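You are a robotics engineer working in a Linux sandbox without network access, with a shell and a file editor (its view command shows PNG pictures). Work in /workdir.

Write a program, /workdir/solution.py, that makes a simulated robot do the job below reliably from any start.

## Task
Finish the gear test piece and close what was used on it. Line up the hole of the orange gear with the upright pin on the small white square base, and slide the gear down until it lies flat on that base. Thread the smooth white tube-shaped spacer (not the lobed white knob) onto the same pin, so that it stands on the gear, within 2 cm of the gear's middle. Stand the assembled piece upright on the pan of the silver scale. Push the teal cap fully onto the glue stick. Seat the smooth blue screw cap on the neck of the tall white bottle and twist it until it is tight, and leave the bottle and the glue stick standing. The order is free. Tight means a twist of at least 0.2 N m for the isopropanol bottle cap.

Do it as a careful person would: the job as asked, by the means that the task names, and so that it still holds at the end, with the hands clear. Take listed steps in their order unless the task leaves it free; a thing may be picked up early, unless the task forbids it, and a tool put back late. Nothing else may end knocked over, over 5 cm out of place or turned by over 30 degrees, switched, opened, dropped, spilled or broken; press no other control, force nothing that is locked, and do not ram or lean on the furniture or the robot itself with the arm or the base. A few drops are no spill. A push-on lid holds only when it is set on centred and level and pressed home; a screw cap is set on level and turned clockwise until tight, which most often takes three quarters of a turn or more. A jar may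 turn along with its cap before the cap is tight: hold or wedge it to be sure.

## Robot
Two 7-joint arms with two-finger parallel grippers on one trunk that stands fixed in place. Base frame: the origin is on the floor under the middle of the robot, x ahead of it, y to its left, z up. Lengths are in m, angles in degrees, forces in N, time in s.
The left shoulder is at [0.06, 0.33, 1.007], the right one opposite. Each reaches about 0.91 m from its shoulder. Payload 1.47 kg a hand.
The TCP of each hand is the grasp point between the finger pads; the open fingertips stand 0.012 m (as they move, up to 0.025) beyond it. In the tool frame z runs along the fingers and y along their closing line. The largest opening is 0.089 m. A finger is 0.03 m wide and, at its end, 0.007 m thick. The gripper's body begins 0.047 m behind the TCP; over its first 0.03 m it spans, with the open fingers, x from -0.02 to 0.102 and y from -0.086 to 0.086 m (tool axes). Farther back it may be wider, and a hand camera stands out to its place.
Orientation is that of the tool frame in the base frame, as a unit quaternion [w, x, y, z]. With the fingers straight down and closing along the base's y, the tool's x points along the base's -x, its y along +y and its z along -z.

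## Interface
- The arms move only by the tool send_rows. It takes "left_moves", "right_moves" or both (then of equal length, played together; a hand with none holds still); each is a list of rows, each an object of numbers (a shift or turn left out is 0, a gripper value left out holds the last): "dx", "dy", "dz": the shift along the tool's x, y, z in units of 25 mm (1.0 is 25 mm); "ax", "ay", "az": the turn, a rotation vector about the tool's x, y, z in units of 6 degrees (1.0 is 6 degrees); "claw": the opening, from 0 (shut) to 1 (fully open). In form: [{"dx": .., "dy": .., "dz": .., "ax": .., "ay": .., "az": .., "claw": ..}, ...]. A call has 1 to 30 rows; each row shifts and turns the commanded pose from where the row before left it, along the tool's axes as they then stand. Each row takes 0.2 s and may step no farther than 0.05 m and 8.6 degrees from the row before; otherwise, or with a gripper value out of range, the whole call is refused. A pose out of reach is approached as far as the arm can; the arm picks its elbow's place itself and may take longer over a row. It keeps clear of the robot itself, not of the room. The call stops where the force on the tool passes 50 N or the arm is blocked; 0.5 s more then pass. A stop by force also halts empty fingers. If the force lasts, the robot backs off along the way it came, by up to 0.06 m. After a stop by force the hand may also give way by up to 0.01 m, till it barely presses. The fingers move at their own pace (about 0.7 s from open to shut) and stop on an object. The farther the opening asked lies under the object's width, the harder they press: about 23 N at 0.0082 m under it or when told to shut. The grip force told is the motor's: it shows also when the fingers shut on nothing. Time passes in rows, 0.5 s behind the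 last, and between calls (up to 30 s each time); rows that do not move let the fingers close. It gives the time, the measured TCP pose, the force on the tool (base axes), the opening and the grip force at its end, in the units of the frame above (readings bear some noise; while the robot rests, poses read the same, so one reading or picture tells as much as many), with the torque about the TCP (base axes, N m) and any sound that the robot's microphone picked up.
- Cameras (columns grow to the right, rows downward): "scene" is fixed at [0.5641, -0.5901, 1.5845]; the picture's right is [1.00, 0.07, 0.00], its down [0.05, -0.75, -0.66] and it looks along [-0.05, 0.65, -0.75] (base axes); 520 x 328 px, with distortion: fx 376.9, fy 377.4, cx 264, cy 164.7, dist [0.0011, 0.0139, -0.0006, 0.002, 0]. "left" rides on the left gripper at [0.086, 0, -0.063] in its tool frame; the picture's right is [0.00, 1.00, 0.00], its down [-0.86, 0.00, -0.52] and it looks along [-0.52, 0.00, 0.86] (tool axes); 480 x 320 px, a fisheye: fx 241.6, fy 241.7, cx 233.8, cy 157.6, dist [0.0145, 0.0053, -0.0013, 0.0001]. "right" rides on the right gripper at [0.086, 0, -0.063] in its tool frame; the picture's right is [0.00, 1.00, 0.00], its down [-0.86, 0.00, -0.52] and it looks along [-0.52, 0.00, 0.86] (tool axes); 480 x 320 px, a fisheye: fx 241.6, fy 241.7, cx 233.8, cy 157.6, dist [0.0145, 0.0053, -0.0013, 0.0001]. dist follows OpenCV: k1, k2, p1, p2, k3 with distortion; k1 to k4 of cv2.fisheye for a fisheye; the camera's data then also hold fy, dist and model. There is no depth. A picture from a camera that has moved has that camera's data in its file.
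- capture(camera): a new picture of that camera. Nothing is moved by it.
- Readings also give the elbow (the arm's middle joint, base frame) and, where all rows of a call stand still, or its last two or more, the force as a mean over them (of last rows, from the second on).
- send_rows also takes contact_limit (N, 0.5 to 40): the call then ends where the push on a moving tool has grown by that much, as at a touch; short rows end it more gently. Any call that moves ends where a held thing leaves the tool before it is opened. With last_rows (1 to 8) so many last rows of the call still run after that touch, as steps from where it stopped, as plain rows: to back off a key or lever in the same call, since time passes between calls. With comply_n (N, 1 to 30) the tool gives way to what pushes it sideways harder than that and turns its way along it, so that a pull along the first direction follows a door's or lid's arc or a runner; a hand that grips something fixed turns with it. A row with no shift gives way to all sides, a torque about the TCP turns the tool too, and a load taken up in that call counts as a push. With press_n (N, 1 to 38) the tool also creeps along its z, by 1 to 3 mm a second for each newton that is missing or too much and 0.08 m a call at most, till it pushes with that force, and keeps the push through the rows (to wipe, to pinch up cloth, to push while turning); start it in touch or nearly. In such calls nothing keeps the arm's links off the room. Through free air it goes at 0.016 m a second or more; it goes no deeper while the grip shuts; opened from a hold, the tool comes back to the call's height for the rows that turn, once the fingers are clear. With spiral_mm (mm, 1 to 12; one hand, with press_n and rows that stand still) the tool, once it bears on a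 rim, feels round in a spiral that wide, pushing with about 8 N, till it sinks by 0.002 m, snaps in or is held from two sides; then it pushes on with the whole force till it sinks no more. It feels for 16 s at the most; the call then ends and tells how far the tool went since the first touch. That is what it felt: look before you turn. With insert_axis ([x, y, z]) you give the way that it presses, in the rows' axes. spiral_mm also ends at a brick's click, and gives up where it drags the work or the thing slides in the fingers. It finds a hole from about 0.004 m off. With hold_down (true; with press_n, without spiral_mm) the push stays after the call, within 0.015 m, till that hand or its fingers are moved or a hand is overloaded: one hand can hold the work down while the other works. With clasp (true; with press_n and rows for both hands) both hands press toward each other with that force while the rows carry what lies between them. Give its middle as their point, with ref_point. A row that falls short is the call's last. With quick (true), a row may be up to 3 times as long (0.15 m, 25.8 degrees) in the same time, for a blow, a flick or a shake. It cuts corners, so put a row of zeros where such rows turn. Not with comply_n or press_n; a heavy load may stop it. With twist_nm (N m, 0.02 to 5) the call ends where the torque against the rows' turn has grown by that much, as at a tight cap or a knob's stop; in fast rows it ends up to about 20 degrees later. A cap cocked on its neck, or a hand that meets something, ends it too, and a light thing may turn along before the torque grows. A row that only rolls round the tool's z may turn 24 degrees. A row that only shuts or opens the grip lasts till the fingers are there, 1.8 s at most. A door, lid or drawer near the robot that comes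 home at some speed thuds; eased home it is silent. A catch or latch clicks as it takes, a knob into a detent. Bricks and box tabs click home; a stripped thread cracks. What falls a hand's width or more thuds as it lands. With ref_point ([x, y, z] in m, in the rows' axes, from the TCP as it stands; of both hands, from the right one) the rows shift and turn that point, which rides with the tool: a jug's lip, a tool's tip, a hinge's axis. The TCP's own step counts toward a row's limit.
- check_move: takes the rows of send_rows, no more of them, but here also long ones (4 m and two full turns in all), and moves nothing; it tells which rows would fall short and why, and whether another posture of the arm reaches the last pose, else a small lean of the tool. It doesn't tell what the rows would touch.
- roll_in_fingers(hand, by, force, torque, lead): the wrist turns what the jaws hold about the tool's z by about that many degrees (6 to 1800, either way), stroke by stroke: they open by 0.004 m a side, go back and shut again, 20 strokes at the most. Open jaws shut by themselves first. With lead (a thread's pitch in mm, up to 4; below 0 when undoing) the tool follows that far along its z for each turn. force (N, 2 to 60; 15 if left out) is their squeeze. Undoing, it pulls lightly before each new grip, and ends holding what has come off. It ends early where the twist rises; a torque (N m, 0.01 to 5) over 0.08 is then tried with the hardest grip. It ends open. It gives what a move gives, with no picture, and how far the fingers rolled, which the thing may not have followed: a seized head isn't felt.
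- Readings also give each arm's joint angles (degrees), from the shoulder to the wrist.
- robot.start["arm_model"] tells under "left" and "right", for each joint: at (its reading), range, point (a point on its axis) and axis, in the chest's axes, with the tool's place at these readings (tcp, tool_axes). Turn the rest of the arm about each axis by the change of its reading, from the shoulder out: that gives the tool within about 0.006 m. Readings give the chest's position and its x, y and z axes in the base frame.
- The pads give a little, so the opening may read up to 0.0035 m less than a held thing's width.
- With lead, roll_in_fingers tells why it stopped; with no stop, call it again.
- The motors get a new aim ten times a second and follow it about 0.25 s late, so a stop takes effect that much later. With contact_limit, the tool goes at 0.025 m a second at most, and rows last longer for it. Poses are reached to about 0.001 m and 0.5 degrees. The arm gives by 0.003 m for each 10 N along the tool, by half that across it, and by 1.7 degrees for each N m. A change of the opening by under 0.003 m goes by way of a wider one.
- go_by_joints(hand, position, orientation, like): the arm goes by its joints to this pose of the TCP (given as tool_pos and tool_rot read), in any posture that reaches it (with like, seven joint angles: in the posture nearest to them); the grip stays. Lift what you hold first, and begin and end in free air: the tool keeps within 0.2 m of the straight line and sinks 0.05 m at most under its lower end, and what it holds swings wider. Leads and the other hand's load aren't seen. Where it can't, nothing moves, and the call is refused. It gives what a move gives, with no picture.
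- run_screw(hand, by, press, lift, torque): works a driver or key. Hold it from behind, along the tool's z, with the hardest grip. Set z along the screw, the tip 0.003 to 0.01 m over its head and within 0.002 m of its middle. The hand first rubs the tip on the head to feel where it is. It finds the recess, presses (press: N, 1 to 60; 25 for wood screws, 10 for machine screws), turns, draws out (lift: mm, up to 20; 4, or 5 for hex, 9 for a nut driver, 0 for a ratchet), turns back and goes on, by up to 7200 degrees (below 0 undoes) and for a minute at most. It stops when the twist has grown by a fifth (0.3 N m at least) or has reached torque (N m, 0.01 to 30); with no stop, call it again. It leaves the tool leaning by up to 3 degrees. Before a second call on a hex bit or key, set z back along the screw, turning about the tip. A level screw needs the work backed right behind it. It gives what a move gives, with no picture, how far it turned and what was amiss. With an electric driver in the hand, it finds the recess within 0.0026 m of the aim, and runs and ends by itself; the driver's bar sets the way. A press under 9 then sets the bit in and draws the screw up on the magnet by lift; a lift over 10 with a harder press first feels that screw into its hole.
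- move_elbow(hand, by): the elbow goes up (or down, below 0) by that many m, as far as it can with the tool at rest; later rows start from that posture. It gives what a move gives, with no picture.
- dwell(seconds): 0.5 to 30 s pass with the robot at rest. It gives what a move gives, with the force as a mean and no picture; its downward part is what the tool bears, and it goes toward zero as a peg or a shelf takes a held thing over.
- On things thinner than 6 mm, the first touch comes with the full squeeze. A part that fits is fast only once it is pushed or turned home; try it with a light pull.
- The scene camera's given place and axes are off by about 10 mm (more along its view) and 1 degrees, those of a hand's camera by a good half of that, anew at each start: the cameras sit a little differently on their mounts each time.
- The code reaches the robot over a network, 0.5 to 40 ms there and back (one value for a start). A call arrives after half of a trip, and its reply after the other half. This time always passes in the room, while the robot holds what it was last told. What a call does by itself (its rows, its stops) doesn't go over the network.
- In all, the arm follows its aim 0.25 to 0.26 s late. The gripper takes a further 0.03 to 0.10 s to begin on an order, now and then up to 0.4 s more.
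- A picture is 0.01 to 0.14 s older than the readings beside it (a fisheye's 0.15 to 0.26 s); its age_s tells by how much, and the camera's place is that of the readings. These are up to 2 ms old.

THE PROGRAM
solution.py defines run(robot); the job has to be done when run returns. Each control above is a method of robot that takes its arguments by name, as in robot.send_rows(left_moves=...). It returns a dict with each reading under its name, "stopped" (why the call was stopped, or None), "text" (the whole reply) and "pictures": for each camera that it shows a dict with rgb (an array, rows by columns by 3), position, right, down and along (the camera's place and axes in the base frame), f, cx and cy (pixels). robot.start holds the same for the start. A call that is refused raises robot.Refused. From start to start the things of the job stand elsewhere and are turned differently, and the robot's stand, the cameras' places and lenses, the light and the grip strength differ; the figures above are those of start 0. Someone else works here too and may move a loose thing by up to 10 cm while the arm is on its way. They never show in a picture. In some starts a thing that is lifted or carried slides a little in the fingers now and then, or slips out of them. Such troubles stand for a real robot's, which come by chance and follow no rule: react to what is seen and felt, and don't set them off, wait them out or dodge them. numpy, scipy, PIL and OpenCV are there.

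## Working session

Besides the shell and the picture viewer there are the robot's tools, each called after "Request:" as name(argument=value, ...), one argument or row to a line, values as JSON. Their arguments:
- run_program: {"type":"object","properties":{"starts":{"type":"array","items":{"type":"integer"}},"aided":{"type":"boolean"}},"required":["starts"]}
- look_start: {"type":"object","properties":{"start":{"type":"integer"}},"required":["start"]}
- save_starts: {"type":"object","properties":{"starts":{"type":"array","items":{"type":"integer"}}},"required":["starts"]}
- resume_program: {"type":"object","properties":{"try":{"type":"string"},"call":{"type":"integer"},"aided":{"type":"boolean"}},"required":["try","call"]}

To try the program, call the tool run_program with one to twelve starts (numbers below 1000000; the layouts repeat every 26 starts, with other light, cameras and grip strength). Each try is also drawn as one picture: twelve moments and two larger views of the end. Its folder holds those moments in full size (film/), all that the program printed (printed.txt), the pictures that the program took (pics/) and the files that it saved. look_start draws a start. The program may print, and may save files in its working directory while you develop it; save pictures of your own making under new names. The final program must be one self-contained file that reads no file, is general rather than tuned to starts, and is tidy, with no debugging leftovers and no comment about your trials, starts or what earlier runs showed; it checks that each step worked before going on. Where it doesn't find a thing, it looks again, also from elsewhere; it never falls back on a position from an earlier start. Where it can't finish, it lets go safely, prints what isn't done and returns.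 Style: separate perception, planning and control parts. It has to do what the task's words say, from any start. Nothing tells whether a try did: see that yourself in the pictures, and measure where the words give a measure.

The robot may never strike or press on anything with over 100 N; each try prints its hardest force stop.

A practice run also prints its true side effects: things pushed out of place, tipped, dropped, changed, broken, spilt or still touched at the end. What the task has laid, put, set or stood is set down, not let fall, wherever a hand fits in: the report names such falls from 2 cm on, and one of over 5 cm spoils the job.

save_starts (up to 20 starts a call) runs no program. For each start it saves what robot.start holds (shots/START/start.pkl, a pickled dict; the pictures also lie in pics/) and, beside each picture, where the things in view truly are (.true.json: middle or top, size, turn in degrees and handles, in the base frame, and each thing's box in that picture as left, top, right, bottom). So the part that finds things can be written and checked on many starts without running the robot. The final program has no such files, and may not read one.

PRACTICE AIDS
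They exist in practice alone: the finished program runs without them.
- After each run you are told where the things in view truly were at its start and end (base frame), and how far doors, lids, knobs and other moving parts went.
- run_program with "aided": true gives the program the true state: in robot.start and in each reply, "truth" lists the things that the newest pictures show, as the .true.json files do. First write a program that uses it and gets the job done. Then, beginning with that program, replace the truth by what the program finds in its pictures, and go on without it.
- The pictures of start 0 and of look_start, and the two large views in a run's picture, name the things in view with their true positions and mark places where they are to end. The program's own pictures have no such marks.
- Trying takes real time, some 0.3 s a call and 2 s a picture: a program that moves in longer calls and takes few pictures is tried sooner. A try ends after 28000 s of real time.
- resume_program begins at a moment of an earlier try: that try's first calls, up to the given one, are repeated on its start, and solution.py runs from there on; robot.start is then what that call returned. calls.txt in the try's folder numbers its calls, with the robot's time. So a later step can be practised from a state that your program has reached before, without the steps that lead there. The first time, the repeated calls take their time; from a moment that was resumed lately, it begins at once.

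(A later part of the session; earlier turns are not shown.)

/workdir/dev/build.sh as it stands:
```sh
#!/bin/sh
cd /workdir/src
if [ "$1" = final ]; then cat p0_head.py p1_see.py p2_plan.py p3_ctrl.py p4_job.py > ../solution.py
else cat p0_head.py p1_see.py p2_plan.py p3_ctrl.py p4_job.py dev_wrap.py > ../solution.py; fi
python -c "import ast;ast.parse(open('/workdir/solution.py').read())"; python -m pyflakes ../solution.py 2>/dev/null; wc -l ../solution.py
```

```bash
cd /workdir; cat src/p2_plan.py src/p3_ctrl.py; cat src/dev_wrap.py src/dev_fault.py dev/fault.sh /tmp/inj2.py
```

```text
# --------------------------------------------------------------------------------------
# Planning: reach, clearance, grasps, routes and free spots
# --------------------------------------------------------------------------------------

SHOULDERS = {"left": np.array([0.06, 0.33, 1.007]), "right": np.array([0.06, -0.33, 1.007])}
ARM_LENGTH, WRIST_LENGTH, WRIST_OFFSET = 0.649, 0.247, 0.076
SPIN_RANGE = (35.0, 325.0)
TILTS = (0.0, 12.0, -12.0, 22.0, -22.0, 32.0)
FINGER_PLAY = 0.018
HIGH_GRIP, STEEPEST_TILT, DRAG_GAP = 0.007, 58.0, 0.08
LOOK_BACK, LOOK_ABOVE, CARRY_ABOVE = 0.04, 0.035, 0.015
ELBOW_ROOM = {"bottle": 0.15, "glue stick": 0.10}
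CLUTTER_HEIGHT = 0.038
SAFE_CLEARANCE, AMPLE_CLEARANCE = 0.006, 0.03
HOLD_HEIGHT, HOLD_TILT, HOLD_SHORT, HOLD_RUN_IN = 0.105, -65.0, 0.008, 0.07


def wide_opening(name):
    return min(SHAPES[name].grip_width + FINGER_PLAY, FULL_OPENING)


def box_points(*spans):
    ticks = [np.linspace(low, high, int(abs(high - low) / 0.02) + 2) for low, high in spans]
    return np.array(list(product(*ticks)))


@lru_cache
def hand_points(opening):
    """Points in the tool frame that fill the hand, its camera and the wrist."""
    jaw, tip, knuckle = opening / 2, fingertip_length(opening), 0.053 + 0.37 * opening
    finger = np.vstack([box_points((-0.016, 0.016), (jaw, jaw + 0.007), (tip - 0.012, tip)),
                        box_points((-0.016, 0.016), (jaw, jaw + 0.014), (-0.03, tip - 0.012)),
                        box_points((-0.018, 0.018), (jaw, knuckle), (-0.065, -0.038))])
    wrist = [(0.052, 0.165), (0.06, 0.19), *product((0.055, 0.11), (0.21, 0.25, 0.29))]
    rings = [circle(radius, 24) - UP * back for radius, back in wrist]
    return np.vstack([finger, finger * [1, -1, 1], *rings,
                      box_points((-0.022, 0.028), (-0.053, 0.053), (-0.07, -0.047)),
                      box_points((-0.036, 0.036), (-0.05, 0.05), (-0.15, -0.09)),
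                      box_points((-0.057, -0.04), (-0.017, 0.017), (-0.12, -0.075)),
                      box_points((0.045, 0.11), (-0.015, 0.015), (-0.11, -0.05))])


def azimuth(hand, point):
    away = point - SHOULDERS[hand]
    return np.degrees(np.arctan2(away[1], away[0]))


def spin(hand, pose):
    """The wrist's turn: 180 with the camera on the side away from the shoulder."""
    return (pose.yaw - azimuth(hand, pose.point)) % 360


def unwound(hand, pose):
    """The same pose with the yaw counted so that no turn crosses the wrist's stop."""
    return replace(pose, yaw=azimuth(hand, pose.point) + spin(hand, pose))


def spare_reach(hand, pose):
    """How much farther the arm could stretch, or fold, at this pose."""
    along = pose.axes[:, 2]
    inward = SHOULDERS[hand] - (pose.point - WRIST_LENGTH * along)
    stretch = np.linalg.norm(inward - WRIST_OFFSET * unit(inward - (inward @ along) * along))
    return min(ARM_LENGTH - stretch, stretch - 0.13)


def reaches(hand, pose, spare):
    return SPIN_RANGE[0] <= spin(hand, pose) <= SPIN_RANGE[1] and spare_reach(hand, pose) > spare


def parking_pose(hand):
    side = 1 if hand == "left" else -1
    return Pose(SHOULDERS[hand] + [0.25, side * 0.22, 0.10], 180.0)


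def survey_poses(hand, ahead):
    """Views all over the hand's half of the bench, turned and tilted for the calibration."""
    side = 1 if hand == "left" else -1
    tour = ((0.44, 0.18, 1.07, 40, 0), (0.46, 0.36, 1.03, 90, 0), (0.50, 0.16, 1.03, 120, 10),
            (0.40, 0.20, 1.07, 170, 15), (0.52, 0.15, 1.05, 175, 30), (0.44, 0.38, 1.05, 200, 20),
            (0.45, 0.22, 1.03, 265, 0))
    return [Pose(np.array([x + ahead, side * y, z]), side * yaw, tilt) for x, y, z, yaw, tilt in tour]


def grasp_pose(name, foot, yaw, tilt=0.0):
    """The pose at which the shut fingers hold the thing, clear of what it stands on."""
    shape, lean = SHAPES[name], np.sin(np.radians(tilt))
    tip = foot + UP * (shape.grip_above + 0.016 * abs(lean)) - 0.02 * lean * heading(yaw)
    pose = Pose(tip, yaw, tilt)
    return pose.shifted(-fingertip_length(shape.grip_width) * pose.axes[:, 2])


def look_pose(pose, top, below):
    """A pose over and behind this one that clears a top by what hangs below the TCP."""
    return pose.at_height(top + LOOK_ABOVE + below).shifted(LOOK_BACK * heading(pose.yaw))


def search_poses(hand, point):
    """Poses that look from three sides at the bench under this point, as near as is in reach."""
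    inward = unit((SHOULDERS[hand] - point) * [1, 1, 0])
    for turn in (180.0, 100.0, 260.0):
        yaw = azimuth(hand, point) + turn
        pose = Pose(point - 0.05 * heading(yaw), yaw)
        nearer = (pose.shifted(shift * inward) for shift in np.arange(0.0, 0.5, 0.02))
        yield next((pose for pose in nearer if reaches(hand, pose, 0.02)), parking_pose(hand))


def nearest_first(point):
    return sorted(HANDS, key=lambda hand: level_distance(point, SHOULDERS[hand]))


class Planner:
    """Chooses poses and routes from what is known of the scene."""

    def __init__(self, scene):
        self.scene, self.places = scene, scene.places

    def room(self, points, ignore=()):
        """Each point's distance from the things; nearness to clutter only counts as a drawback."""
        scene = self.scene
        over_clutter = points[..., 2] - scene.height - CLUTTER_HEIGHT
        room = np.maximum(scene.bench.clutter_distance(points), over_clutter).clip(SAFE_CLEARANCE)
        for name in self.places.keys() - scene.carried - set(ignore):
            room = np.minimum(room, scene.distance(name, points))
        return room

    def clearance(self, poses, opening, load=None, ignore=()):
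        points = hand_points(round(opening, 3))
        if load:
            points = np.vstack([points, load.points])
        cloud = np.concatenate([pose.point + points @ pose.axes.T for pose in poses])
        return min(self.room(cloud, ignore).min(), AMPLE_CLEARANCE)

    def lifted_clear(self, pose, load):
        """The pose, raised as far as it takes to keep well away from everything."""
        higher = [pose.shifted(UP * rise) for rise in np.arange(0.0, 0.16, 0.02)]
        return max(higher, key=lambda pose: self.clearance([pose], FULL_OPENING, load))

    def best(self, hand, options, name, ignore, wanted_spin=180.0):
        """Of (work pose, look pose) pairs, the one in reach with the most room, or None."""
        rated, spare = [], 0.004 if self.scene.carried else 0.008
        for work, look in options:
            above = work.at_height(look.point[2])
            if not all(reaches(hand, pose, spare) for pose in (work, above, look)):
                continue
            poses = (work, work.towards(above, 0.5), above, look)
            room = self.clearance(poses, wide_opening(name), ignore=ignore)
            if room >= SAFE_CLEARANCE:
                rated.append((room - 4e-5 * abs(spin(hand, work) - wanted_spin), work, look))
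        return max(rated, key=lambda option: option[0])[1:] if rated else None

    def underneath(self, foot):
        return ["scale"] if self.scene.ground(foot)[2] > self.scene.height else []

    def grasp(self, hand, name, tilt=0.0, wanted_spin=180.0):
        """The best (grasp pose, look pose) for picking the thing up, or None."""
        place, pile = self.places[name], self.scene.pile(name)
        yaws = place.yaw + np.arange(0, 360, 90.0 if name == "axle" else 10.0)
        top, below = max(map(self.scene.top, pile)), fingertip_length(wide_opening(name))
        for lift in (0.0, HIGH_GRIP) if name == "spacer" else (0.0,):
            grasps = [grasp_pose(name, place.foot + UP * lift, yaw, tilt) for yaw in yaws]
            options = [(grasp, look_pose(grasp, top, below)) for grasp in grasps]
            if plan := self.best(hand, options, name, pile + self.underneath(place.foot), wanted_spin):
                return plan
        return None

    def righting(self, hand, spacer):
        """A grasp on a spacer that leans or lies, and the load that it makes, or None.

        A lying one is taken at one end, which the tool's tilt then turns upward. Let go within
        45 degrees of upright, it rocks onto its foot.
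        """
        lying, ignore = spacer.lean == LYING, ["spacer", *self.underneath(spacer.middle)]
        foot = spacer.middle - UP * (0.015 if lying else 0.0125 - HIGH_GRIP)
        skews = (0,) if lying else (0, 30, -30, 60, -60, 90)
        for skew, tilt in product(skews, (-22.0, -12.0, 0.0) if lying else TILTS):
            grasps = [grasp_pose("spacer", foot - 0.01 * lying * heading(yaw), yaw, tilt)
                      for yaw in (spacer.yaw + skew, spacer.yaw + skew + 180)]
            options = [(grasp, grasp.shifted(UP * 0.05)) for grasp in grasps]
            if plan := self.best(hand, options, "spacer", ignore):
                upright = replace(plan[0], tilt=min(tilt + 65.0, STEEPEST_TILT) if lying else tilt)
                held = (spacer.middle - plan[0].point) @ plan[0].axes - 0.016 * UP @ upright.axes
                return plan[0], Load("spacer", held, upright.tilt)
        return None

    def delivery(self, hand, load, foot, top, ignore=()):
        """The best (pose, look pose) for bringing the load's foot to this point, or None."""
        poses = [load.pose_for(foot, yaw) for yaw in np.arange(0, 360, 10.0)]
        options = [(pose, look_pose(pose, top, load.below)) for pose in poses]
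        return self.best(hand, options, load.name,
                         [*ignore, *self.scene.pile(load.name), *self.underneath(foot)])

    def seating(self, hand, load):
        scene, carrier = self.scene, SEATS[load.name][0]
        return self.delivery(hand, load, scene.seat(load.name), scene.top(carrier), scene.pile(carrier))

    def weighing(self, hand, load):
        """The piece goes to the pan's middle in one low, straight move."""
        pan = self.scene.ground(self.places["scale"].foot)
        plan = self.delivery(hand, load, pan, pan[2])
        return plan and (plan[0], plan[0].shifted(UP * CARRY_ABOVE))

    def drag(self, hand, middle):
        """The (grasp, end) poses for drawing the piece from the scale by its spacer, or None."""
        scene, pile = self.scene, self.scene.pile("axle")
        foot = middle - UP * (0.0125 - HIGH_GRIP)
        outward = scene.away_from_scale(foot)
        yaw = np.degrees(np.arctan2(outward[1], outward[0]))
        gap = max(DRAG_GAP - scene.beside("scale", foot), 0.02)
        base = scene.ground(foot) + circle(SHAPES["axle"].radius)
        shifts = [gap / np.cos(np.radians(swing)) * heading(yaw + swing) for swing in (0, 25, -25, 45, -45)]
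        rooms = [min(self.room(base + shift, pile + ["scale"]).min(), 0.02) for shift in shifts]
        shift = shifts[np.argmax(rooms - 0.02 * np.array(shifts)[:, 0])]
        for skew, tilt in product((0, 30, -30), TILTS):
            grasps = [grasp_pose("spacer", foot, yaw + skew + turn, tilt) for turn in (0, 180)]
            options = [(grasp, grasp.shifted(shift + UP * 0.05)) for grasp in grasps]
            if plan := self.best(hand, options, "spacer", pile):
                return plan[0], plan[0].shifted(shift)
        return None

    def one_handed(self, name, deliver, tilts):
        """A (hand, tilt) with which one hand can both pick the thing and deliver it."""
        place = self.places[name]
        for tilt, hand in product(tilts, nearest_first(place.foot)):
            plan = self.grasp(hand, name, tilt)
            if plan and deliver(hand, Load.taken(name, place, plan[0])):
                return hand, tilt
        return None

    def holds(self, hand):
        """Side grasps on the bottle's body as (pose, run-in pose), the roomiest first."""
        foot, rated = self.places["bottle"].foot, []
        for swing in (30, 45, 60, 75, 90, -30, -45, -60, -75, -90):
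            yaw = azimuth(hand, foot) + swing
            hold = Pose(foot + UP * HOLD_HEIGHT - HOLD_SHORT * heading(yaw), yaw, HOLD_TILT)
            run_in = hold.shifted(-HOLD_RUN_IN * heading(yaw))
            room = self.clearance((hold, run_in), FULL_OPENING, ignore=self.scene.pile("bottle"))
            behind = hold.point - 0.3 * heading(yaw)
            crowding = max(0.0, 0.4 - level_distance(behind, SHOULDERS[other_hand(hand)]))
            if spare_reach(hand, hold) > 0.004 and room >= SAFE_CLEARANCE:
                rated.append((room - 2e-4 * abs(abs(swing) - 45) - 0.2 * crowding, hold, run_in))
        return [option[1:] for option in sorted(rated, key=lambda option: -option[0])]

    def free_spot(self, name, near, hands):
        """The roomy spot on the bench nearest to a point that these hands reach with ease."""
        shape, own = SHAPES[name], self.scene.pile(name)
        spots = self.scene.bench.spots(shape.radius + 0.03)
        spots = spots[self.room(spots, own) > shape.radius + 0.025]
        spots = spots[self.room(spots + UP * 0.07, own + ["scale"]) >= AMPLE_CLEARANCE]
        for other in self.places.keys() - {"scale", *own}:
            apart = max(ELBOW_ROOM.get(name, 0.0), ELBOW_ROOM.get(other, 0.0))
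            spots = spots[level_distance(spots, self.places[other].foot) > apart]
        for spot in spots[np.argsort(level_distance(spots, near))]:
            over = Pose(spot + UP * (shape.height + 0.05), 0.0)
            if all(spare_reach(hand, over) > 0.035 for hand in hands):
                return spot
        raise Trouble(f"there is no room for the {name}")

    def route(self, hand, start, goal, opening, load, level):
        """Waypoints from start to goal: up, across as near the wanted level as is clear, down."""
        start, goal = unwound(hand, start), unwound(hand, goal)
        aside = np.cross(UP, unit((goal.point - start.point) * [1, 1, 0]))
        options = product((0.0, 0.02, 0.04, 0.07, 0.10, 0.14, 0.18, 0.22, 0.26, -0.04, -0.08, -0.14),
                          (0.0, 0.06, -0.06, 0.12, -0.12, 0.2, -0.2))
        best = (-np.inf, [goal])
        for rise, detour in sorted(options, key=lambda option: 3 * abs(option[0]) + abs(option[1])):
            first = start.at_height(max(level + rise, start.point[2]))
            last = goal.at_height(max(level + rise, goal.point[2]))
            via = first.towards(last, 0.5).shifted(detour * aside)
            if min(spare_reach(hand, pose) for pose in (first, via, last)) < 0.002:
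                continue
            if detour and not self.scene.bench.is_under(via.point):
                continue
            count = int(max(np.linalg.norm(first.point - via.point) / 0.015,
                            abs(via.yaw - first.yaw) / 8)) + 2
            poses = [a.towards(b, share) for a, b in ((first, via), (via, last))
                     for share in np.linspace(0, 1, count)]
            room = self.clearance(poses, opening, load)
            if room > best[0]:
                best = (room, [first, via, last, goal])
            if room >= 0.012:
                break
        return best[1]


# --------------------------------------------------------------------------------------
# Control: rows for the arms, gentle contact, the fingers and the cameras
# --------------------------------------------------------------------------------------

ROW_SHIFT, ROW_TURN, ROWS_PER_CALL = 0.025, 6.0, 29
STILL = {"dx": 0.0}
TOUCH = 4.0
USUAL_POSTURE = [0.0, -32.0, -28.0, 119.0, -14.0, 90.0, -25.0]


class Arms:
    """Moves the hands through poses and reads them back."""

    def __init__(self, robot):
        self.robot = robot
        self.readings = robot.start
        self.corrections = {}
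        for hand in HANDS:
            self.align(hand, robot.start["pictures"][hand])

    def call(self, control, **arguments):
        try:
            reply = getattr(self.robot, control)(**arguments)
        except self.robot.Refused as refusal:
            raise Trouble(f"{control} was refused: {refusal}") from refusal
        if "left_tool_pos" in reply:
            self.readings = reply
        return reply

    def read_frame(self, hand):
        turn = Rotation.from_quat(np.roll(self.readings[f"{hand}_tool_rot"], -1))
        return np.array(self.readings[f"{hand}_tool_pos"]), turn.as_matrix()

    def align(self, hand, picture):
        """Count the tool's pose from now on in the frame in which the pictures are placed."""
        point, axes = self.read_frame(hand)
        seen_point, seen_axes = tool_frame_of(picture)
        self.corrections[hand] = (seen_point - point, seen_axes @ axes.T)

    def frame(self, hand):
        (point, axes), (shift, turn) = self.read_frame(hand), self.corrections[hand]
        return point + shift, turn @ axes

    def pose(self, hand):
        point, axes = self.frame(hand)
        yaw, tilt = np.degrees(np.arctan2([-axes[0, 1], axes[2, 0]], [axes[1, 1], -axes[2, 2]]))
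        return unwound(hand, Pose(point, yaw, tilt))

    def opening(self, hand):
        return self.readings[f"{hand}_width"]

    def picture(self, hand):
        self.call("dwell", seconds=0.5)
        picture = self.call("capture", camera=hand)["pictures"][hand]
        self.align(hand, picture)
        return picture

    def rows(self, hand, waypoints, step=0.035):
        point, axes = self.frame(hand)
        start, rows = self.pose(hand), []
        for goal in (unwound(hand, waypoint) for waypoint in waypoints):
            turn = np.hypot(goal.yaw - start.yaw, goal.tilt - start.tilt)
            count = int(max(np.linalg.norm(goal.point - start.point) / step, turn / 7.5)) + 1
            for pose in (start.towards(goal, (k + 1) / count) for k in range(count)):
                shift = (pose.point - point) @ axes / ROW_SHIFT
                roll = Rotation.from_matrix(axes.T @ pose.axes).as_rotvec(degrees=True) / ROW_TURN
                rows.append(dict(zip(("dx", "dy", "dz", "ax", "ay", "az"),
                                     map(float, (*shift, *roll)))))
                point, axes = pose.point, pose.axes
            start = goal
        return rows

    def play(self, rows_by_hand, **options):
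        """Send the rows of one or both hands; returns why they were stopped, or None."""
        count = max(map(len, rows_by_hand.values()))
        for first in range(0, count, ROWS_PER_CALL):
            size = min(ROWS_PER_CALL, count - first) + 1
            moves = {f"{hand}_moves": (rows[first:first + size - 1] + [STILL] * size)[:size]
                     for hand, rows in rows_by_hand.items()}
            stopped = self.call("send_rows", **moves, **options)["stopped"]
            if stopped:
                return stopped
        return None

    def move(self, routes, step=0.035):
        """Take each hand along its waypoints through free air."""
        stopped = self.play({hand: self.rows(hand, route, step) for hand, route in routes.items()})
        if stopped:
            raise Trouble(f"the move was stopped: {stopped}")
        for hand, route in routes.items():
            if np.linalg.norm(self.pose(hand).point - route[-1].point) > 0.01:
                raise Trouble(f"the {hand} hand fell short of its aim")

    def is_tangled(self, hand):
        """Whether the wrist has flipped over or a joint is at its stop."""
        angles = np.array(self.readings[f"{hand}_joint angles"])
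        low, high = np.transpose(self.robot.start["arm_model"][hand]["range"])
        return angles[5] < 0 or np.min([angles - low, high - angles]) < 8

    def swing_to(self, hand, pose):
        """Go to the pose by the joints, into the arm's usual posture."""
        turn = np.roll(Rotation.from_matrix(pose.axes).as_quat(), 1)
        self.call("go_by_joints", hand=hand, position=pose.point.tolist(),
                  orientation=turn.tolist(), like=USUAL_POSTURE)

    def can_follow(self, hand, route):
        rows = self.rows(hand, route, step=0.2)
        merged = self.call("check_move", **{f"{hand}_moves": rows[:30]})
        return len(rows) <= 30 and not any("fall short" in key for key in merged)

    def settle(self, hand, pose):
        """Work off the last millimetre that a move leaves."""
        for _ in range(5):
            error = pose.point - self.pose(hand).point
            if np.linalg.norm(error[:2]) < 0.0004 and abs(error[2]) < 0.0007:
                return
            self.move({hand: [pose.shifted(-0.2 * error)]})

    def feel_towards(self, hand, pose):
        """Go slowly until the pose or a touch; returns whether it touched."""
        return bool(self.play({hand: self.rows(hand, [pose], 0.003)}, contact_limit=TOUCH))

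    def height_over(self, hand, pose):
        return self.pose(hand).point[2] - pose.point[2]

    def press(self, hand, force, **options):
        """Push along the fingers for a moment; returns the sounds that were heard."""
        self.play({hand: [STILL] * 10}, press_n=force, **options)
        return str(self.readings.get("heard", ""))

    def set_opening(self, hand, opening):
        self.call("send_rows", **{f"{hand}_moves": [{"claw": float(opening / FULL_OPENING)}]})

    def holds(self, hand, width):
        return abs(self.opening(hand) - width) < 0.004 and self.readings[f"{hand}_finger_force"] > 5

    def wind(self, hand, angle):
        """Roll the tool clockwise about its fingers."""
        self.play({hand: [{"az": angle / ROW_TURN}]})

    def twist(self, hand):
        """The torque about the vertical between the hand and what it holds."""
        samples = [self.call("dwell", seconds=0.5)[f"{hand}_wrist_torque"][2] for _ in range(3)]
        return abs(np.mean(samples))



# ---- development wrapper
import pickle as _pk, traceback as _tb, sys as _sys
np.set_printoptions(precision=2,suppress=True,linewidth=200)
TN={'printed gear':'gear','printed spacer':'spacer','printed test axle':'axle','glue stick':'glue stick','glue stick cap':'glue cap','isopropanol bottle':'bottle','isopropanol bottle cap':'bottle cap','kitchen scale pan':'scale'}
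TRUE={}; ROBOT=[]; LOG=[]; NOTES=[]
def note(*a,loud=False):
    NOTES.append('   # '+' '.join(map(str,a)))
    if loud: _pr(len(LOG),*a)
def _truth(r):
    t=r.get('truth') or []
    for x in (t if isinstance(t,list) else t['things']):
        if x['name'] in TN and not(x['name']=='printed gear' and (x['size'][0]<.045 or x['centre'][0]>.84)): TRUE[TN[x['name']]]=x
class _Spy:
    def __init__(s,r): s.r=r; s.start=r.start; s.Refused=r.Refused; _truth(r.start)
    def __getattr__(s,n):
        def f(**k):
            fr=_sys._getframe(1); st=[]
            while fr: st.append(fr.f_code.co_name); fr=fr.f_back
            st=[x for x in st[::-1] if x not in('call','play','<lambda>','<listcomp>','<module>')]; st=st[st.index('_main')+2:] if '_main' in st else st
            r=getattr(s.r,n)(**k); _truth(r); LOG.append((n,k,r,st))
            hs=[h for h in HANDS if h+'_moves' in k]
            line=f"{len(LOG)} {n} {'/'.join(st)} "+str({a:b for a,b in k.items() if 'moves' not in a} or '')
            if n=='send_rows':
                for h in hs: line+=f" | {h[0]} t{r['clock']} {r[h+'_tool_pos']} F{r[h+'_force']} Tz{r[h+'_wrist_torque'][2]} w{r[h+'_width']} j7 {r[h+'_joint angles'][6]}"
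                line+=f" {r.get('heard') or ''} {r['stopped'] or ''}"
            if n=='check_move': line+=r['text'][:300]
            if n!='dwell' or 'twist' in st: NOTES.append(line+(str([r[h+'_wrist_torque'] for h in HANDS]) if n=='dwell' else ''))
            return r
        return f
_ml=measure_load
def measure_load(load,view):
    n=_ml(load,view); t=TRUE.get(load.name); raw=_ml(replace(load,seen=None),view).seen
    tt=((np.r_[t['centre'][:2],t['foot_top_z'][0]]-view.tool_point)@view.tool_axes-load.foot)*1e3 if t else ''
    note('in hand',load.name,'first' if load.seen is None else 'later',None if raw is None else (raw-(load.foot if load.seen is None else load.seen))*1e3,'true',tt,loud=raw is None or n.foot is not load.foot)
    return n
_me=measure
def measure(look,foot,views,reach,covers=()):
    name=[k for k in LOOKS if LOOKS[k].rings is look.rings][0]
    p,q=_me(look,foot,views,reach,covers); note('measure',name,len(views),f'q {q:.2f}',(p.foot*1e3).round(1),(p.foot-foot)[:2]*1e3,loud=reach==.008 and q<.5)
    return p,q
_fa=Scene.find_askew
def _fa2(s,v,a,at):
    r=_fa(s,v,a,at); t=TRUE.get('spacer')
    note('askew',r and ((r.middle*1e3).round(),round(r.yaw),r.lean),t and (t['centre'],t.get('tilt')),loud=True); return r
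Scene.find_askew=_fa2
_pr=print
def print(*a):
    NOTES.append('   ! '+' '.join(map(str,a)))
    if not str(a[0]).startswith('Done'): _pr(len(LOG),*[str(x)[:110 if 'Trouble:' in str(x)[:9] else 2000] for x in a])
_real=run
def _main(r): _real(r)
def run(robot):
    spy=_Spy(robot); ROBOT.append(spy)
    try: _main(spy)
    except Exception: print(_tb.format_exc()[-900:])
    finally:
        _pk.dump((robot.start,LOG),open('log.pkl','wb')); open('notes.txt','w').write('\n'.join(NOTES)+'\n')

# ---- development only: drop a load on purpose, to practise the recovery
_go=Skills.go; _done=[]
def _go2(self,hand,route):
    load=self.loads[hand]
    if load and load.name==FAULT and not _done and len(route)>2:
        rng=np.random.default_rng(int(abs(self.start['left_tool_pos'][0])*1e4)+int(self.start['pictures']['left']['rgb'].sum()))
        P=[a.towards(b,s) for a,b in zip(route[:2],route[1:3]) for s in np.linspace(0,1,60)]
        if FAULT=='axle':
            d=rng.uniform(-.004,.048); k=next((i for i,p in enumerate(P) if self.scene.beside('scale',load.place_at(p).foot)<d),None)
        else: d=k=int(rng.uniform(10,119))
        if k is not None:
            _done.append(1); note('FAULT',d,loud=True)
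            _go(self,hand,[route[0]]+([route[1]] if k>=60 else [])+[P[k]])
            self.arms.set_opening(hand,SHAPES[FAULT].grip_width+.008); raise Trouble('dropped on purpose')
    _go(self,hand,route)
Skills.go=_go2
_att=Job.attempt
def _att2(self,step,things): return _att(self,step,things) if FAULT in things else True
Job.attempt=_att2
#!/bin/bash
cd /workdir; dev/build.sh; echo "FAULT='$1'" >> solution.py; cat src/dev_fault.py >> solution.py; python -m py_compile solution.py

# ---- development only: let the spacer go in awkward places, to practise the recovery
ATTEMPTS=12; _go=Skills.go; _n=[]
def _go2(self,hand,route):
    load=self.loads[hand]
    if load and load.name=='spacer' and len(route)>2 and len(_n)<3 and _sys._getframe(2).f_code.co_name=='approach':
        _n.append(1); rng=np.random.default_rng(int(self.start['pictures']['left']['rgb'].sum())+len(_n))
        _go(self,hand,route); goal=route[-1]; axle=self.scene.places['axle'].foot
        if len(_n)==1:
            spot=self.planner.free_spot('spacer',axle,HANDS); p=self.planner.delivery(hand,replace(load,tilt=60.),spot,spot[2])[0].at_height(spot[2]+.04)
            _n.extend([0]*9); self.travel(hand,p.shifted(UP*.04)); self.arms.feel_towards(hand,p.shifted(-UP*.03)); del _n[1:]
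        else:
            p=load.pose_for(axle+rng.uniform(.022,.052)*heading(rng.uniform(0,360))+UP*.05,goal.yaw); _go(self,hand,[p.at_height(goal.point[2]),p])
        self.arms.set_opening(hand,.05); self.arms.call('dwell',seconds=2); self.rise(hand,.86); self.view(hand); t=TRUE['spacer']
        note('DROP',((t['centre']-axle)*1e3).round(),t.get('tilt'),loud=True); raise Trouble('-')
    _go(self,hand,route)
Skills.go=_go2
_att=Job.attempt
Job.attempt=lambda s,step,things: _att(s,step,things) if 'spacer' in things else True
```

```bash
cd /workdir; dev/build.sh; cp -r src /tmp/src_ctx_start
```

```text
1833 ../solution.py
```

Request:
run_program(
  starts=[1030,1031,1032,1033,1034,1035,1036,1037,1038,1039,1040,1041],
  aided=true,
)

```text
start 1030: the program ran to its end; ended at 352 s after 255 calls; force stops 0; side effects: none; picture: runs/027_start1030/film.png
truly, at the start (base frame, m): printed gear middle [0.521, 0.274, 0.768], turned 30.0 degrees; test axle foot top [0.464, 0.141, 0.767], turned 7.0 degrees; printed spacer middle [0.446, -0.13, 0.772], turned -112.0 degrees; printed test axle middle [0.464, 0.141, 0.782], turned 7.0 degrees; kitchen scale pan top [0.758, -0.05, 0.778], turned -90.0 degrees; glue stick middle [0.438, 0.389, 0.803], turned 107.0 degrees; isopropanol bottle middle [0.442, 0.05, 0.851], turned 105.0 degrees; glue stick cap middle [0.45, 0.33, 0.774], turned -90.0 degrees
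truly, at the end (base frame, m): printed gear middle [0.738, -0.049, 0.794], turned 51.0 degrees; test axle foot top [0.739, -0.049, 0.785], turned 20.0 degrees; printed spacer middle [0.74, -0.05, 0.814], turned -29.0 degrees; printed test axle middle [0.739, -0.049, 0.8], turned 20.0 degrees; kitchen scale pan top [0.758, -0.05, 0.778], turned -90.0 degrees; glue stick middle [0.439, 0.389, 0.803], turned 107.0 degrees; isopropanol bottle middle [0.532, -0.001, 0.851], turned 85.0 degrees; glue stick cap middle [0.439, 0.389, 0.842], turned 0.0 degrees
truly, parts that move: kitchen scale tare button slides from 0 (shut) to 2 (open) mm: -0 at the start, -0 to -0 on the way, -0 at the end

start 1031: the program ran to its end; ended at 345 s after 245 calls; force stops 0; side effects: none; picture: runs/027_start1031/film.png
truly, at the start (base frame, m): printed gear middle [0.532, 0.328, 0.768], turned 103.0 degrees; test axle foot top [0.462, 0.15, 0.767], turned 178.0 degrees; printed spacer middle [0.369, -0.029, 0.772], turned -120.0 degrees; printed test axle middle [0.462, 0.15, 0.782], turned 178.0 degrees; kitchen scale pan top [0.758, -0.1, 0.778], turned -90.0 degrees; glue stick middle [0.543, 0.024, 0.803], turned -130.0 degrees; isopropanol bottle middle [0.406, -0.249, 0.851], turned -146.0 degrees; isopropanol bottle cap middle [0.5, -0.2, 0.768], turned -90.0 degrees; glue stick cap middle [0.45, 0.28, 0.774], turned -90.0 degrees; kitchen scale tare button middle [0.654, -0.155, 0.779], slid to -0.0 (shut 0.0, open 0.002)
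truly, at the end (base frame, m): printed gear middle [0.739, -0.101, 0.794], turned -15.0 degrees; test axle foot top [0.74, -0.101, 0.785], turned 110.0 degrees; printed spacer middle [0.74, -0.101, 0.814], turned -178.0 degrees; printed test axle middle [0.74, -0.101, 0.8], turned 110.0 degrees; kitchen scale pan top [0.758, -0.1, 0.778], turned -90.0 degrees; glue stick middle [0.545, 0.023, 0.803], turned -129.0 degrees; isopropanol bottle middle [0.405, -0.251, 0.851], turned -160.0 degrees; isopropanol bottle cap middle [0.405, -0.251, 0.939], turned 120.0 degrees
truly, parts that move: kitchen scale tare button slides from 0 (shut) to 2 (open) mm: -0 at the start, -0 to -0 on the way, -0 at the end
172 in hand bottle cap later [-0.36  0.04 -2.78] true [ 0.28  0.34 -1.77]

start 1032: the program ran to its end; ended at 343 s after 256 calls; force stops 0; side effects: none; picture: runs/027_start1032/film.png
truly, at the start (base frame, m): printed gear middle [0.616, -0.031, 0.768], turned -146.0 degrees; test axle foot top [0.632, -0.164, 0.767], turned -176.0 degrees; printed spacer middle [0.459, 0.153, 0.772], turned -39.0 degrees; printed test axle middle [0.632, -0.164, 0.782], turned -176.0 degrees; kitchen scale pan top [0.808, -0.15, 0.778], turned -90.0 degrees; glue stick middle [0.611, 0.316, 0.803], turned 26.0 degrees; isopropanol bottle middle [0.447, -0.075, 0.851], turned 45.0 degrees; glue stick cap middle [0.5, 0.23, 0.774], turned -90.0 degrees; isopropanol bottle cap middle [0.55, -0.25, 0.768], turned -90.0 degrees
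truly, at the end (base frame, m): printed gear middle [0.79, -0.151, 0.794], turned -157.0 degrees; test axle foot top [0.79, -0.15, 0.785], turned -170.0 degrees; printed spacer middle [0.79, -0.151, 0.814], turned -84.0 degrees; printed test axle middle [0.79, -0.15, 0.8], turned -170.0 degrees; kitchen scale pan top [0.808, -0.15, 0.778], turned -90.0 degrees; glue stick middle [0.612, 0.316, 0.803], turned 27.0 degrees; isopropanol bottle middle [0.452, -0.076, 0.851], turned 30.0 degrees
truly, parts that move: kitchen scale tare button slides from 0 (shut) to 2 (open) mm: -0 at the start, -0 to -0 on the way, -0 at the end

start 1033: the program ran to its end; ended at 476 s after 372 calls; force stops 0; side effects: none; picture: runs/027_start1033/film.png
truly, at the start (base frame, m): printed gear middle [0.369, 0.283, 0.768], turned -134.0 degrees; test axle foot top [0.555, 0.054, 0.767], turned -22.0 degrees; printed spacer middle [0.513, -0.033, 0.772], turned 158.0 degrees; printed test axle middle [0.555, 0.054, 0.782], turned -22.0 degrees; kitchen scale pan top [0.758, -0.1, 0.778], turned -90.0 degrees; glue stick middle [0.55, 0.294, 0.803], turned -168.0 degrees; isopropanol bottle middle [0.476, -0.342, 0.851], turned 68.0 degrees; glue stick cap middle [0.45, 0.28, 0.774], turned -90.0 degrees; isopropanol bottle cap middle [0.5, -0.2, 0.768], turned -90.0 degrees; sponge middle [0.65, 0.19, 0.776]; usb stick middle [0.625, 0.34, 0.764], turned -70.0 degrees
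truly, at the end (base frame, m): printed gear middle [0.739, -0.099, 0.794], turned 159.0 degrees; test axle foot top [0.74, -0.1, 0.785], turned -70.0 degrees; printed spacer middle [0.74, -0.099, 0.814], turned 110.0 degrees; printed test axle middle [0.74, -0.1, 0.8], turned -70.0 degrees; kitchen scale pan top [0.758, -0.1, 0.778], turned -90.0 degrees; glue stick middle [0.553, 0.295, 0.803], turned -168.0 degrees; isopropanol bottle middle [0.476, -0.345, 0.851], turned 46.0 degrees; isopropanol bottle cap middle [0.476, -0.345, 0.939], turned -17.0 degrees; glue stick cap middle [0.553, 0.295, 0.842], turned -59.0 degrees
truly, parts that move: kitchen scale tare button slides from 0 (shut) to 2 (open) mm: -0 at the start, -0 to -0 on the way, -0 at the end
234 Trouble: the glue cap does not go onto the glue stick

start 1034: the program ran to its end; ended at 338 s after 248 calls; force stops 0; side effects: none; picture: runs/027_start1034/film.png
truly, at the start (base frame, m): printed gear middle [0.325, 0.109, 0.768], turned -71.0 degrees; test axle foot top [0.483, 0.3, 0.767], turned -4.0 degrees; printed spacer middle [0.462, 0.167, 0.772], turned 102.0 degrees; printed test axle middle [0.483, 0.3, 0.782], turned -4.0 degrees; kitchen scale pan top [0.708, -0.1, 0.778], turned -90.0 degrees; glue stick middle [0.478, 0.474, 0.803], turned -96.0 degrees; isopropanol bottle middle [0.523, -0.168, 0.851], turned 81.0 degrees; glue stick cap middle [0.4, 0.28, 0.774], turned -90.0 degrees; isopropanol bottle cap middle [0.45, -0.2, 0.768], turned -90.0 degrees; usb stick middle [0.575, 0.34, 0.764], turned -70.0 degrees; kitchen scale tare button middle [0.604, -0.155, 0.779], slid to -0.0 (shut 0.0, open 0.002); sponge middle [0.6, 0.19, 0.776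]; printed knob middle [0.61, -0.23, 0.772], turned 12.0 degrees
truly, at the end (base frame, m): printed gear middle [0.691, -0.1, 0.794], turned -60.0 degrees; test axle foot top [0.691, -0.099, 0.785], turned -30.0 degrees; printed spacer middle [0.69, -0.099, 0.814], turned 95.0 degrees; printed test axle middle [0.691, -0.099, 0.8], turned -30.0 degrees; kitchen scale pan top [0.708, -0.1, 0.778], turned -90.0 degrees; glue stick middle [0.479, 0.474, 0.803], turned -96.0 degrees; isopropanol bottle middle [0.525, -0.171, 0.851], turned 66.0 degrees; glue stick cap middle [0.479, 0.474, 0.842], turned -59.0 degrees; sanding block middle [0.585, 0.52, 0.775], turned -95.0 degrees
truly, parts that move: kitchen scale tare button slides from 0 (shut) to 2 (open) mm: -0 at the start, -0 to -0 on the way, -0 at the end

start 1035: the program ran to its end; ended at 416 s after 299 calls; force stops 0; side effects: none; picture: runs/027_start1035/film.png
truly, at the start (base frame, m): printed gear middle [0.484, 0.293, 0.768], turned 81.0 degrees; test axle foot top [0.599, 0.287, 0.767], turned 14.0 degrees; printed spacer middle [0.621, 0.157, 0.772], turned -154.0 degrees; printed test axle middle [0.599, 0.287, 0.782], turned 14.0 degrees; kitchen scale pan top [0.808, -0.15, 0.778], turned -90.0 degrees; glue stick middle [0.626, 0.061, 0.803], turned 91.0 degrees; isopropanol bottle middle [0.584, -0.364, 0.851], turned 103.0 degrees; isopropanol bottle cap middle [0.55, -0.25, 0.768], turned -90.0 degrees; glue stick cap middle [0.5, 0.23, 0.774], turned -90.0 degrees
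truly, at the end (base frame, m): printed gear middle [0.79, -0.15, 0.794], turned 113.0 degrees; test axle foot top [0.789, -0.15, 0.785], turned 10.0 degrees; printed spacer middle [0.79, -0.15, 0.814], turned 172.0 degrees; printed test axle middle [0.789, -0.15, 0.8], turned 10.0 degrees; kitchen scale pan top [0.808, -0.15, 0.778], turned -90.0 degrees; glue stick middle [0.628, 0.06, 0.803], turned 91.0 degrees; isopropanol bottle middle [0.586, -0.365, 0.851], turned 80.0 degrees; isopropanol bottle cap middle [0.586, -0.365, 0.939], turned 14.0 degrees
truly, parts that move: kitchen scale tare button slides from 0 (shut) to 2 (open) mm: -0 at the start, -0 to -0 on the way, -0 at the end; filament dryer key slides from 0 (shut) to 3 (open) mm: -0 at the start, -0 to -0 on the way, -0 at the end
49 Trouble: the move was stopped: stopped in row 15 (left hand): the held thing left the tool; the commanded pose
60 measure gear 1 q 0.01 [518.6 299.4 760.1] [-5.08  8.79]
191 in hand glue cap later [-0.55  0.02 -1.29] true [ 1.59  0.23 -1.13]

start 1036: the program ran to its end; ended at 408 s after 306 calls; force stops 0; side effects: none; picture: runs/027_start1036/film.png
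truly, at the start (base frame, m): printed gear middle [0.452, 0.188, 0.768], turned 68.0 degrees; test axle foot top [0.54, 0.051, 0.767], turned 125.0 degrees; printed spacer middle [0.459, 0.003, 0.772], turned 67.0 degrees; printed test axle middle [0.54, 0.051, 0.782], turned 125.0 degrees; kitchen scale pan top [0.708, -0.1, 0.778], turned -90.0 degrees; glue stick middle [0.339, 0.339, 0.803], turned 121.0 degrees; isopropanol bottle middle [0.372, 0.028, 0.851], turned -45.0 degrees; glue stick cap middle [0.4, 0.28, 0.774], turned -90.0 degrees; isopropanol bottle cap middle [0.45, -0.2, 0.768], turned -90.0 degrees; usb stick middle [0.575, 0.34, 0.764], turned -70.0 degrees; kitchen scale tare button middle [0.604, -0.155, 0.779], slid to -0.0 (shut 0.0, open 0.002); sponge middle [0.6, 0.19, 0.776]; printed knob middle [0.61, -0.23, 0.772], turned 12.0 degrees; kitchen scale middle [0.69, -0.1, 0.769], turned -90.0 degrees; sanding block middle [0.585, 0.52, 0.775], turned -95.0 degrees
truly, at the end (base frame, m): printed gear middle [0.688, -0.101, 0.794], turned -67.0 degrees; test axle foot top [0.688, -0.101, 0.785], turned 20.0 degrees; printed spacer middle [0.687, -0.101, 0.814], turned 141.0 degrees; printed test axle middle [0.688, -0.101, 0.8], turned 20.0 degrees; kitchen scale pan top [0.708, -0.1, 0.778], turned -90.0 degrees; glue stick middle [0.341, 0.339, 0.803], turned 121.0 degrees; isopropanol bottle middle [0.371, 0.029, 0.851], turned -60.0 degrees; glue stick cap middle [0.341, 0.339, 0.842], turned -51.0 degrees; sanding block middle [0.585, 0.52, 0.775], turned -95.0 degrees
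truly, parts that move: kitchen scale tare button slides from 0 (shut) to 2 (open) mm: -0 at the start, -0 to -0 on the way, -0 at the end

start 1037: the program ran to its end; ended at 345 s after 254 calls; force stops 0; side effects: none; picture: runs/027_start1037/film.png
truly, at the start (base frame, m): printed gear middle [0.45, 0.057, 0.768], turned 75.0 degrees; test axle foot top [0.556, -0.045, 0.767], turned 68.0 degrees; printed spacer middle [0.406, 0.191, 0.772], turned 102.0 degrees; printed test axle middle [0.556, -0.045, 0.782], turned 68.0 degrees; kitchen scale pan top [0.758, -0.1, 0.778], turned -90.0 degrees; glue stick middle [0.552, 0.18, 0.803], turned 54.0 degrees; isopropanol bottle middle [0.587, -0.303, 0.851], turned 85.0 degrees; glue stick cap middle [0.45, 0.28, 0.774], turned -90.0 degrees; isopropanol bottle cap middle [0.5, -0.2, 0.768], turned -90.0 degrees; sponge middle [0.65, 0.19, 0.776]
truly, at the end (base frame, m): printed gear middle [0.739, -0.099, 0.794], turned 120.0 degrees; test axle foot top [0.739, -0.1, 0.785], turned 111.0 degrees; printed spacer middle [0.739, -0.099, 0.814], turned 135.0 degrees; printed test axle middle [0.739, -0.1, 0.8], turned 111.0 degrees; kitchen scale pan top [0.758, -0.1, 0.778], turned -90.0 degrees; glue stick middle [0.555, 0.179, 0.803], turned 54.0 degrees; isopropanol bottle middle [0.589, -0.305, 0.851], turned 52.0 degrees; isopropanol bottle cap middle [0.589, -0.305, 0.939], turned -36.0 degrees
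truly, parts that move: kitchen scale tare button slides from 0 (shut) to 2 (open) mm: -0 at the start, -0 to -0 on the way, -0 at the end; filament dryer key slides from 0 (shut) to 3 (open) mm: -0 at the start, -0 to -0 on the way, -0 at the end

start 1038: the program ran to its end; ended at 326 s after 233 calls; force stops 0; side effects: none; picture: runs/027_start1038/film.png
truly, at the start (base frame, m): printed gear middle [0.415, 0.16, 0.768], turned -82.0 degrees; test axle foot top [0.576, 0.025, 0.767], turned 32.0 degrees; printed spacer middle [0.478, 0.14, 0.772], turned -41.0 degrees; printed test axle middle [0.576, 0.025, 0.782], turned 32.0 degrees; kitchen scale pan top [0.758, -0.15, 0.778], turned -90.0 degrees; glue stick middle [0.527, 0.128, 0.803], turned -164.0 degrees; isopropanol bottle middle [0.48, -0.064, 0.851], turned -7.0 degrees; glue stick cap middle [0.45, 0.23, 0.774], turned -90.0 degrees; usb stick middle [0.625, 0.29, 0.764], turned -70.0 degrees; sponge middle [0.65, 0.14, 0.776]; isopropanol bottle cap middle [0.5, -0.25, 0.768], turned -90.0 degrees
truly, at the end (base frame, m): printed gear middle [0.74, -0.149, 0.794], turned -115.0 degrees; test axle foot top [0.741, -0.149, 0.785], turned 100.0 degrees; printed spacer middle [0.74, -0.15, 0.814], turned 136.0 degrees; printed test axle middle [0.741, -0.149, 0.8], turned 100.0 degrees; kitchen scale pan top [0.758, -0.15, 0.778], turned -90.0 degrees; glue stick middle [0.528, 0.128, 0.803], turned -164.0 degrees; isopropanol bottle middle [0.481, -0.065, 0.851], turned -16.0 degrees
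truly, parts that move: kitchen scale tare button slides from 0 (shut) to 2 (open) mm: -0 at the start, -0 to -0 on the way, -0 at the end

start 1039: the program ran to its end; ended at 374 s after 272 calls; force stops 0; side effects: none; picture: runs/027_start1039/film.png
truly, at the start (base frame, m): printed gear middle [0.414, -0.057, 0.768], turned 134.0 degrees; test axle foot top [0.49, 0.09, 0.767], turned 7.0 degrees; printed spacer middle [0.508, -0.151, 0.772], turned -19.0 degrees; printed test axle middle [0.49, 0.09, 0.782], turned 7.0 degrees; kitchen scale pan top [0.708, -0.1, 0.778], turned -90.0 degrees; glue stick middle [0.323, 0.285, 0.803], turned 1.0 degrees; isopropanol bottle middle [0.365, -0.158, 0.851], turned 69.0 degrees; isopropanol bottle cap middle [0.45, -0.2, 0.768], turned -90.0 degrees; glue stick cap middle [0.4, 0.28, 0.774], turned -90.0 degrees; kitchen scale tare button middle [0.604, -0.155, 0.779], slid to -0.0 (shut 0.0, open 0.002); printed knob middle [0.61, -0.23, 0.772], turned 12.0 degrees; sponge middle [0.6, 0.19, 0.776]
truly, at the end (base frame, m): printed gear middle [0.69, -0.099, 0.794], turned 162.0 degrees; test axle foot top [0.691, -0.099, 0.785], turned 20.0 degrees; printed spacer middle [0.69, -0.099, 0.814], turned 144.0 degrees; printed test axle middle [0.691, -0.099, 0.8], turned 20.0 degrees; kitchen scale pan top [0.708, -0.1, 0.778], turned -90.0 degrees; glue stick middle [0.324, 0.285, 0.803], turned 1.0 degrees; isopropanol bottle middle [0.37, -0.159, 0.851], turned 58.0 degrees; glue stick cap middle [0.324, 0.285, 0.842], turned -100.0 degrees; isopropanol bottle cap middle [0.37, -0.159, 0.939], turned -67.0 degrees; sanding block middle [0.585, 0.52, 0.775], turned -95.0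 degrees
truly, parts that move: kitchen scale tare button slides from 0 (shut) to 2 (open) mm: -0 at the start, -0 to -0 on the way, -0 at the end
43 measure gear 1 q 0.03 [410.3 -47.2 760.3] [-2.8   9.19]
43 Trouble: the gear is not where it should be

start 1040: the program ran to its end; ended at 536 s after 389 calls; force stops 0; side effects: none; picture: runs/027_start1040/film.png
truly, at the start (base frame, m): printed gear middle [0.572, 0.132, 0.768], turned 91.0 degrees; test axle foot top [0.624, -0.076, 0.767], turned -74.0 degrees; printed spacer middle [0.447, 0.176, 0.772], turned 162.0 degrees; printed test axle middle [0.624, -0.076, 0.782], turned -74.0 degrees; kitchen scale pan top [0.808, -0.1, 0.778], turned -90.0 degrees; glue stick middle [0.413, 0.102, 0.803], turned 135.0 degrees; isopropanol bottle middle [0.587, -0.285, 0.851], turned 164.0 degrees; glue stick cap middle [0.5, 0.28, 0.774], turned -90.0 degrees
truly, at the end (base frame, m): printed gear middle [0.788, -0.101, 0.794], turned 112.0 degrees; test axle foot top [0.789, -0.1, 0.785], turned -70.0 degrees; printed spacer middle [0.79, -0.1, 0.814], turned -121.0 degrees; printed test axle middle [0.789, -0.1, 0.8], turned -70.0 degrees; kitchen scale pan top [0.808, -0.1, 0.778], turned -90.0 degrees; glue stick middle [0.415, 0.102, 0.803], turned 135.0 degrees; isopropanol bottle middle [0.59, -0.288, 0.851], turned 149.0 degrees; isopropanol bottle cap middle [0.59, -0.288, 0.939], turned 8.0 degrees
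truly, parts that move: kitchen scale tare button slides from 0 (shut) to 2 (open) mm: -0 at the start, -0 to -0 on the way, -0 at the end; filament dryer key slides from 0 (shut) to 3 (open) mm: -0 at the start, -0 to -0 on the way, -0 at the end
110 Trouble: the move was stopped: stopped in row 9 (right hand): the held thing left the tool; the commanded pose
121 askew (array([636., -87., 804.]), 191, 15.0) ([0.635, -0.086, 0.804], 19)
128 Trouble: the piece had to be drawn away from the scale
272 Trouble: the glue cap does not go onto the glue stick

start 1041: the program ran to its end; ended at 329 s after 238 calls; force stops 0; side effects: none; picture: runs/027_start1041/film.png
truly, at the start (base frame, m): printed gear middle [0.515, 0.195, 0.768], turned -104.0 degrees; test axle foot top [0.578, -0.022, 0.767], turned 98.0 degrees; printed spacer middle [0.372, -0.197, 0.772], turned 132.0 degrees; printed test axle middle [0.578, -0.022, 0.782], turned 98.0 degrees; kitchen scale pan top [0.758, -0.1, 0.778], turned -90.0 degrees; glue stick middle [0.414, 0.387, 0.803], turned -96.0 degrees; isopropanol bottle middle [0.454, 0.068, 0.851], turned 177.0 degrees; glue stick cap middle [0.45, 0.28, 0.774], turned -90.0 degrees; isopropanol bottle cap middle [0.5, -0.2, 0.768], turned -90.0 degrees
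truly, at the end (base frame, m): printed gear middle [0.738, -0.101, 0.794], turned -51.0 degrees; test axle foot top [0.739, -0.101, 0.785], turned 110.0 degrees; printed spacer middle [0.739, -0.101, 0.814], turned 113.0 degrees; printed test axle middle [0.739, -0.101, 0.8], turned 110.0 degrees; kitchen scale pan top [0.758, -0.1, 0.778], turned -90.0 degrees; glue stick middle [0.415, 0.386, 0.803], turned -96.0 degrees; isopropanol bottle middle [0.458, 0.064, 0.851], turned 160.0 degrees; glue stick cap middle [0.415, 0.386, 0.842], turned -70.0 degrees
truly, parts that move: kitchen scale tare button slides from 0 (shut) to 2 (open) mm: -0 at the start, -0 to -0 on the way, -0 at the end
```

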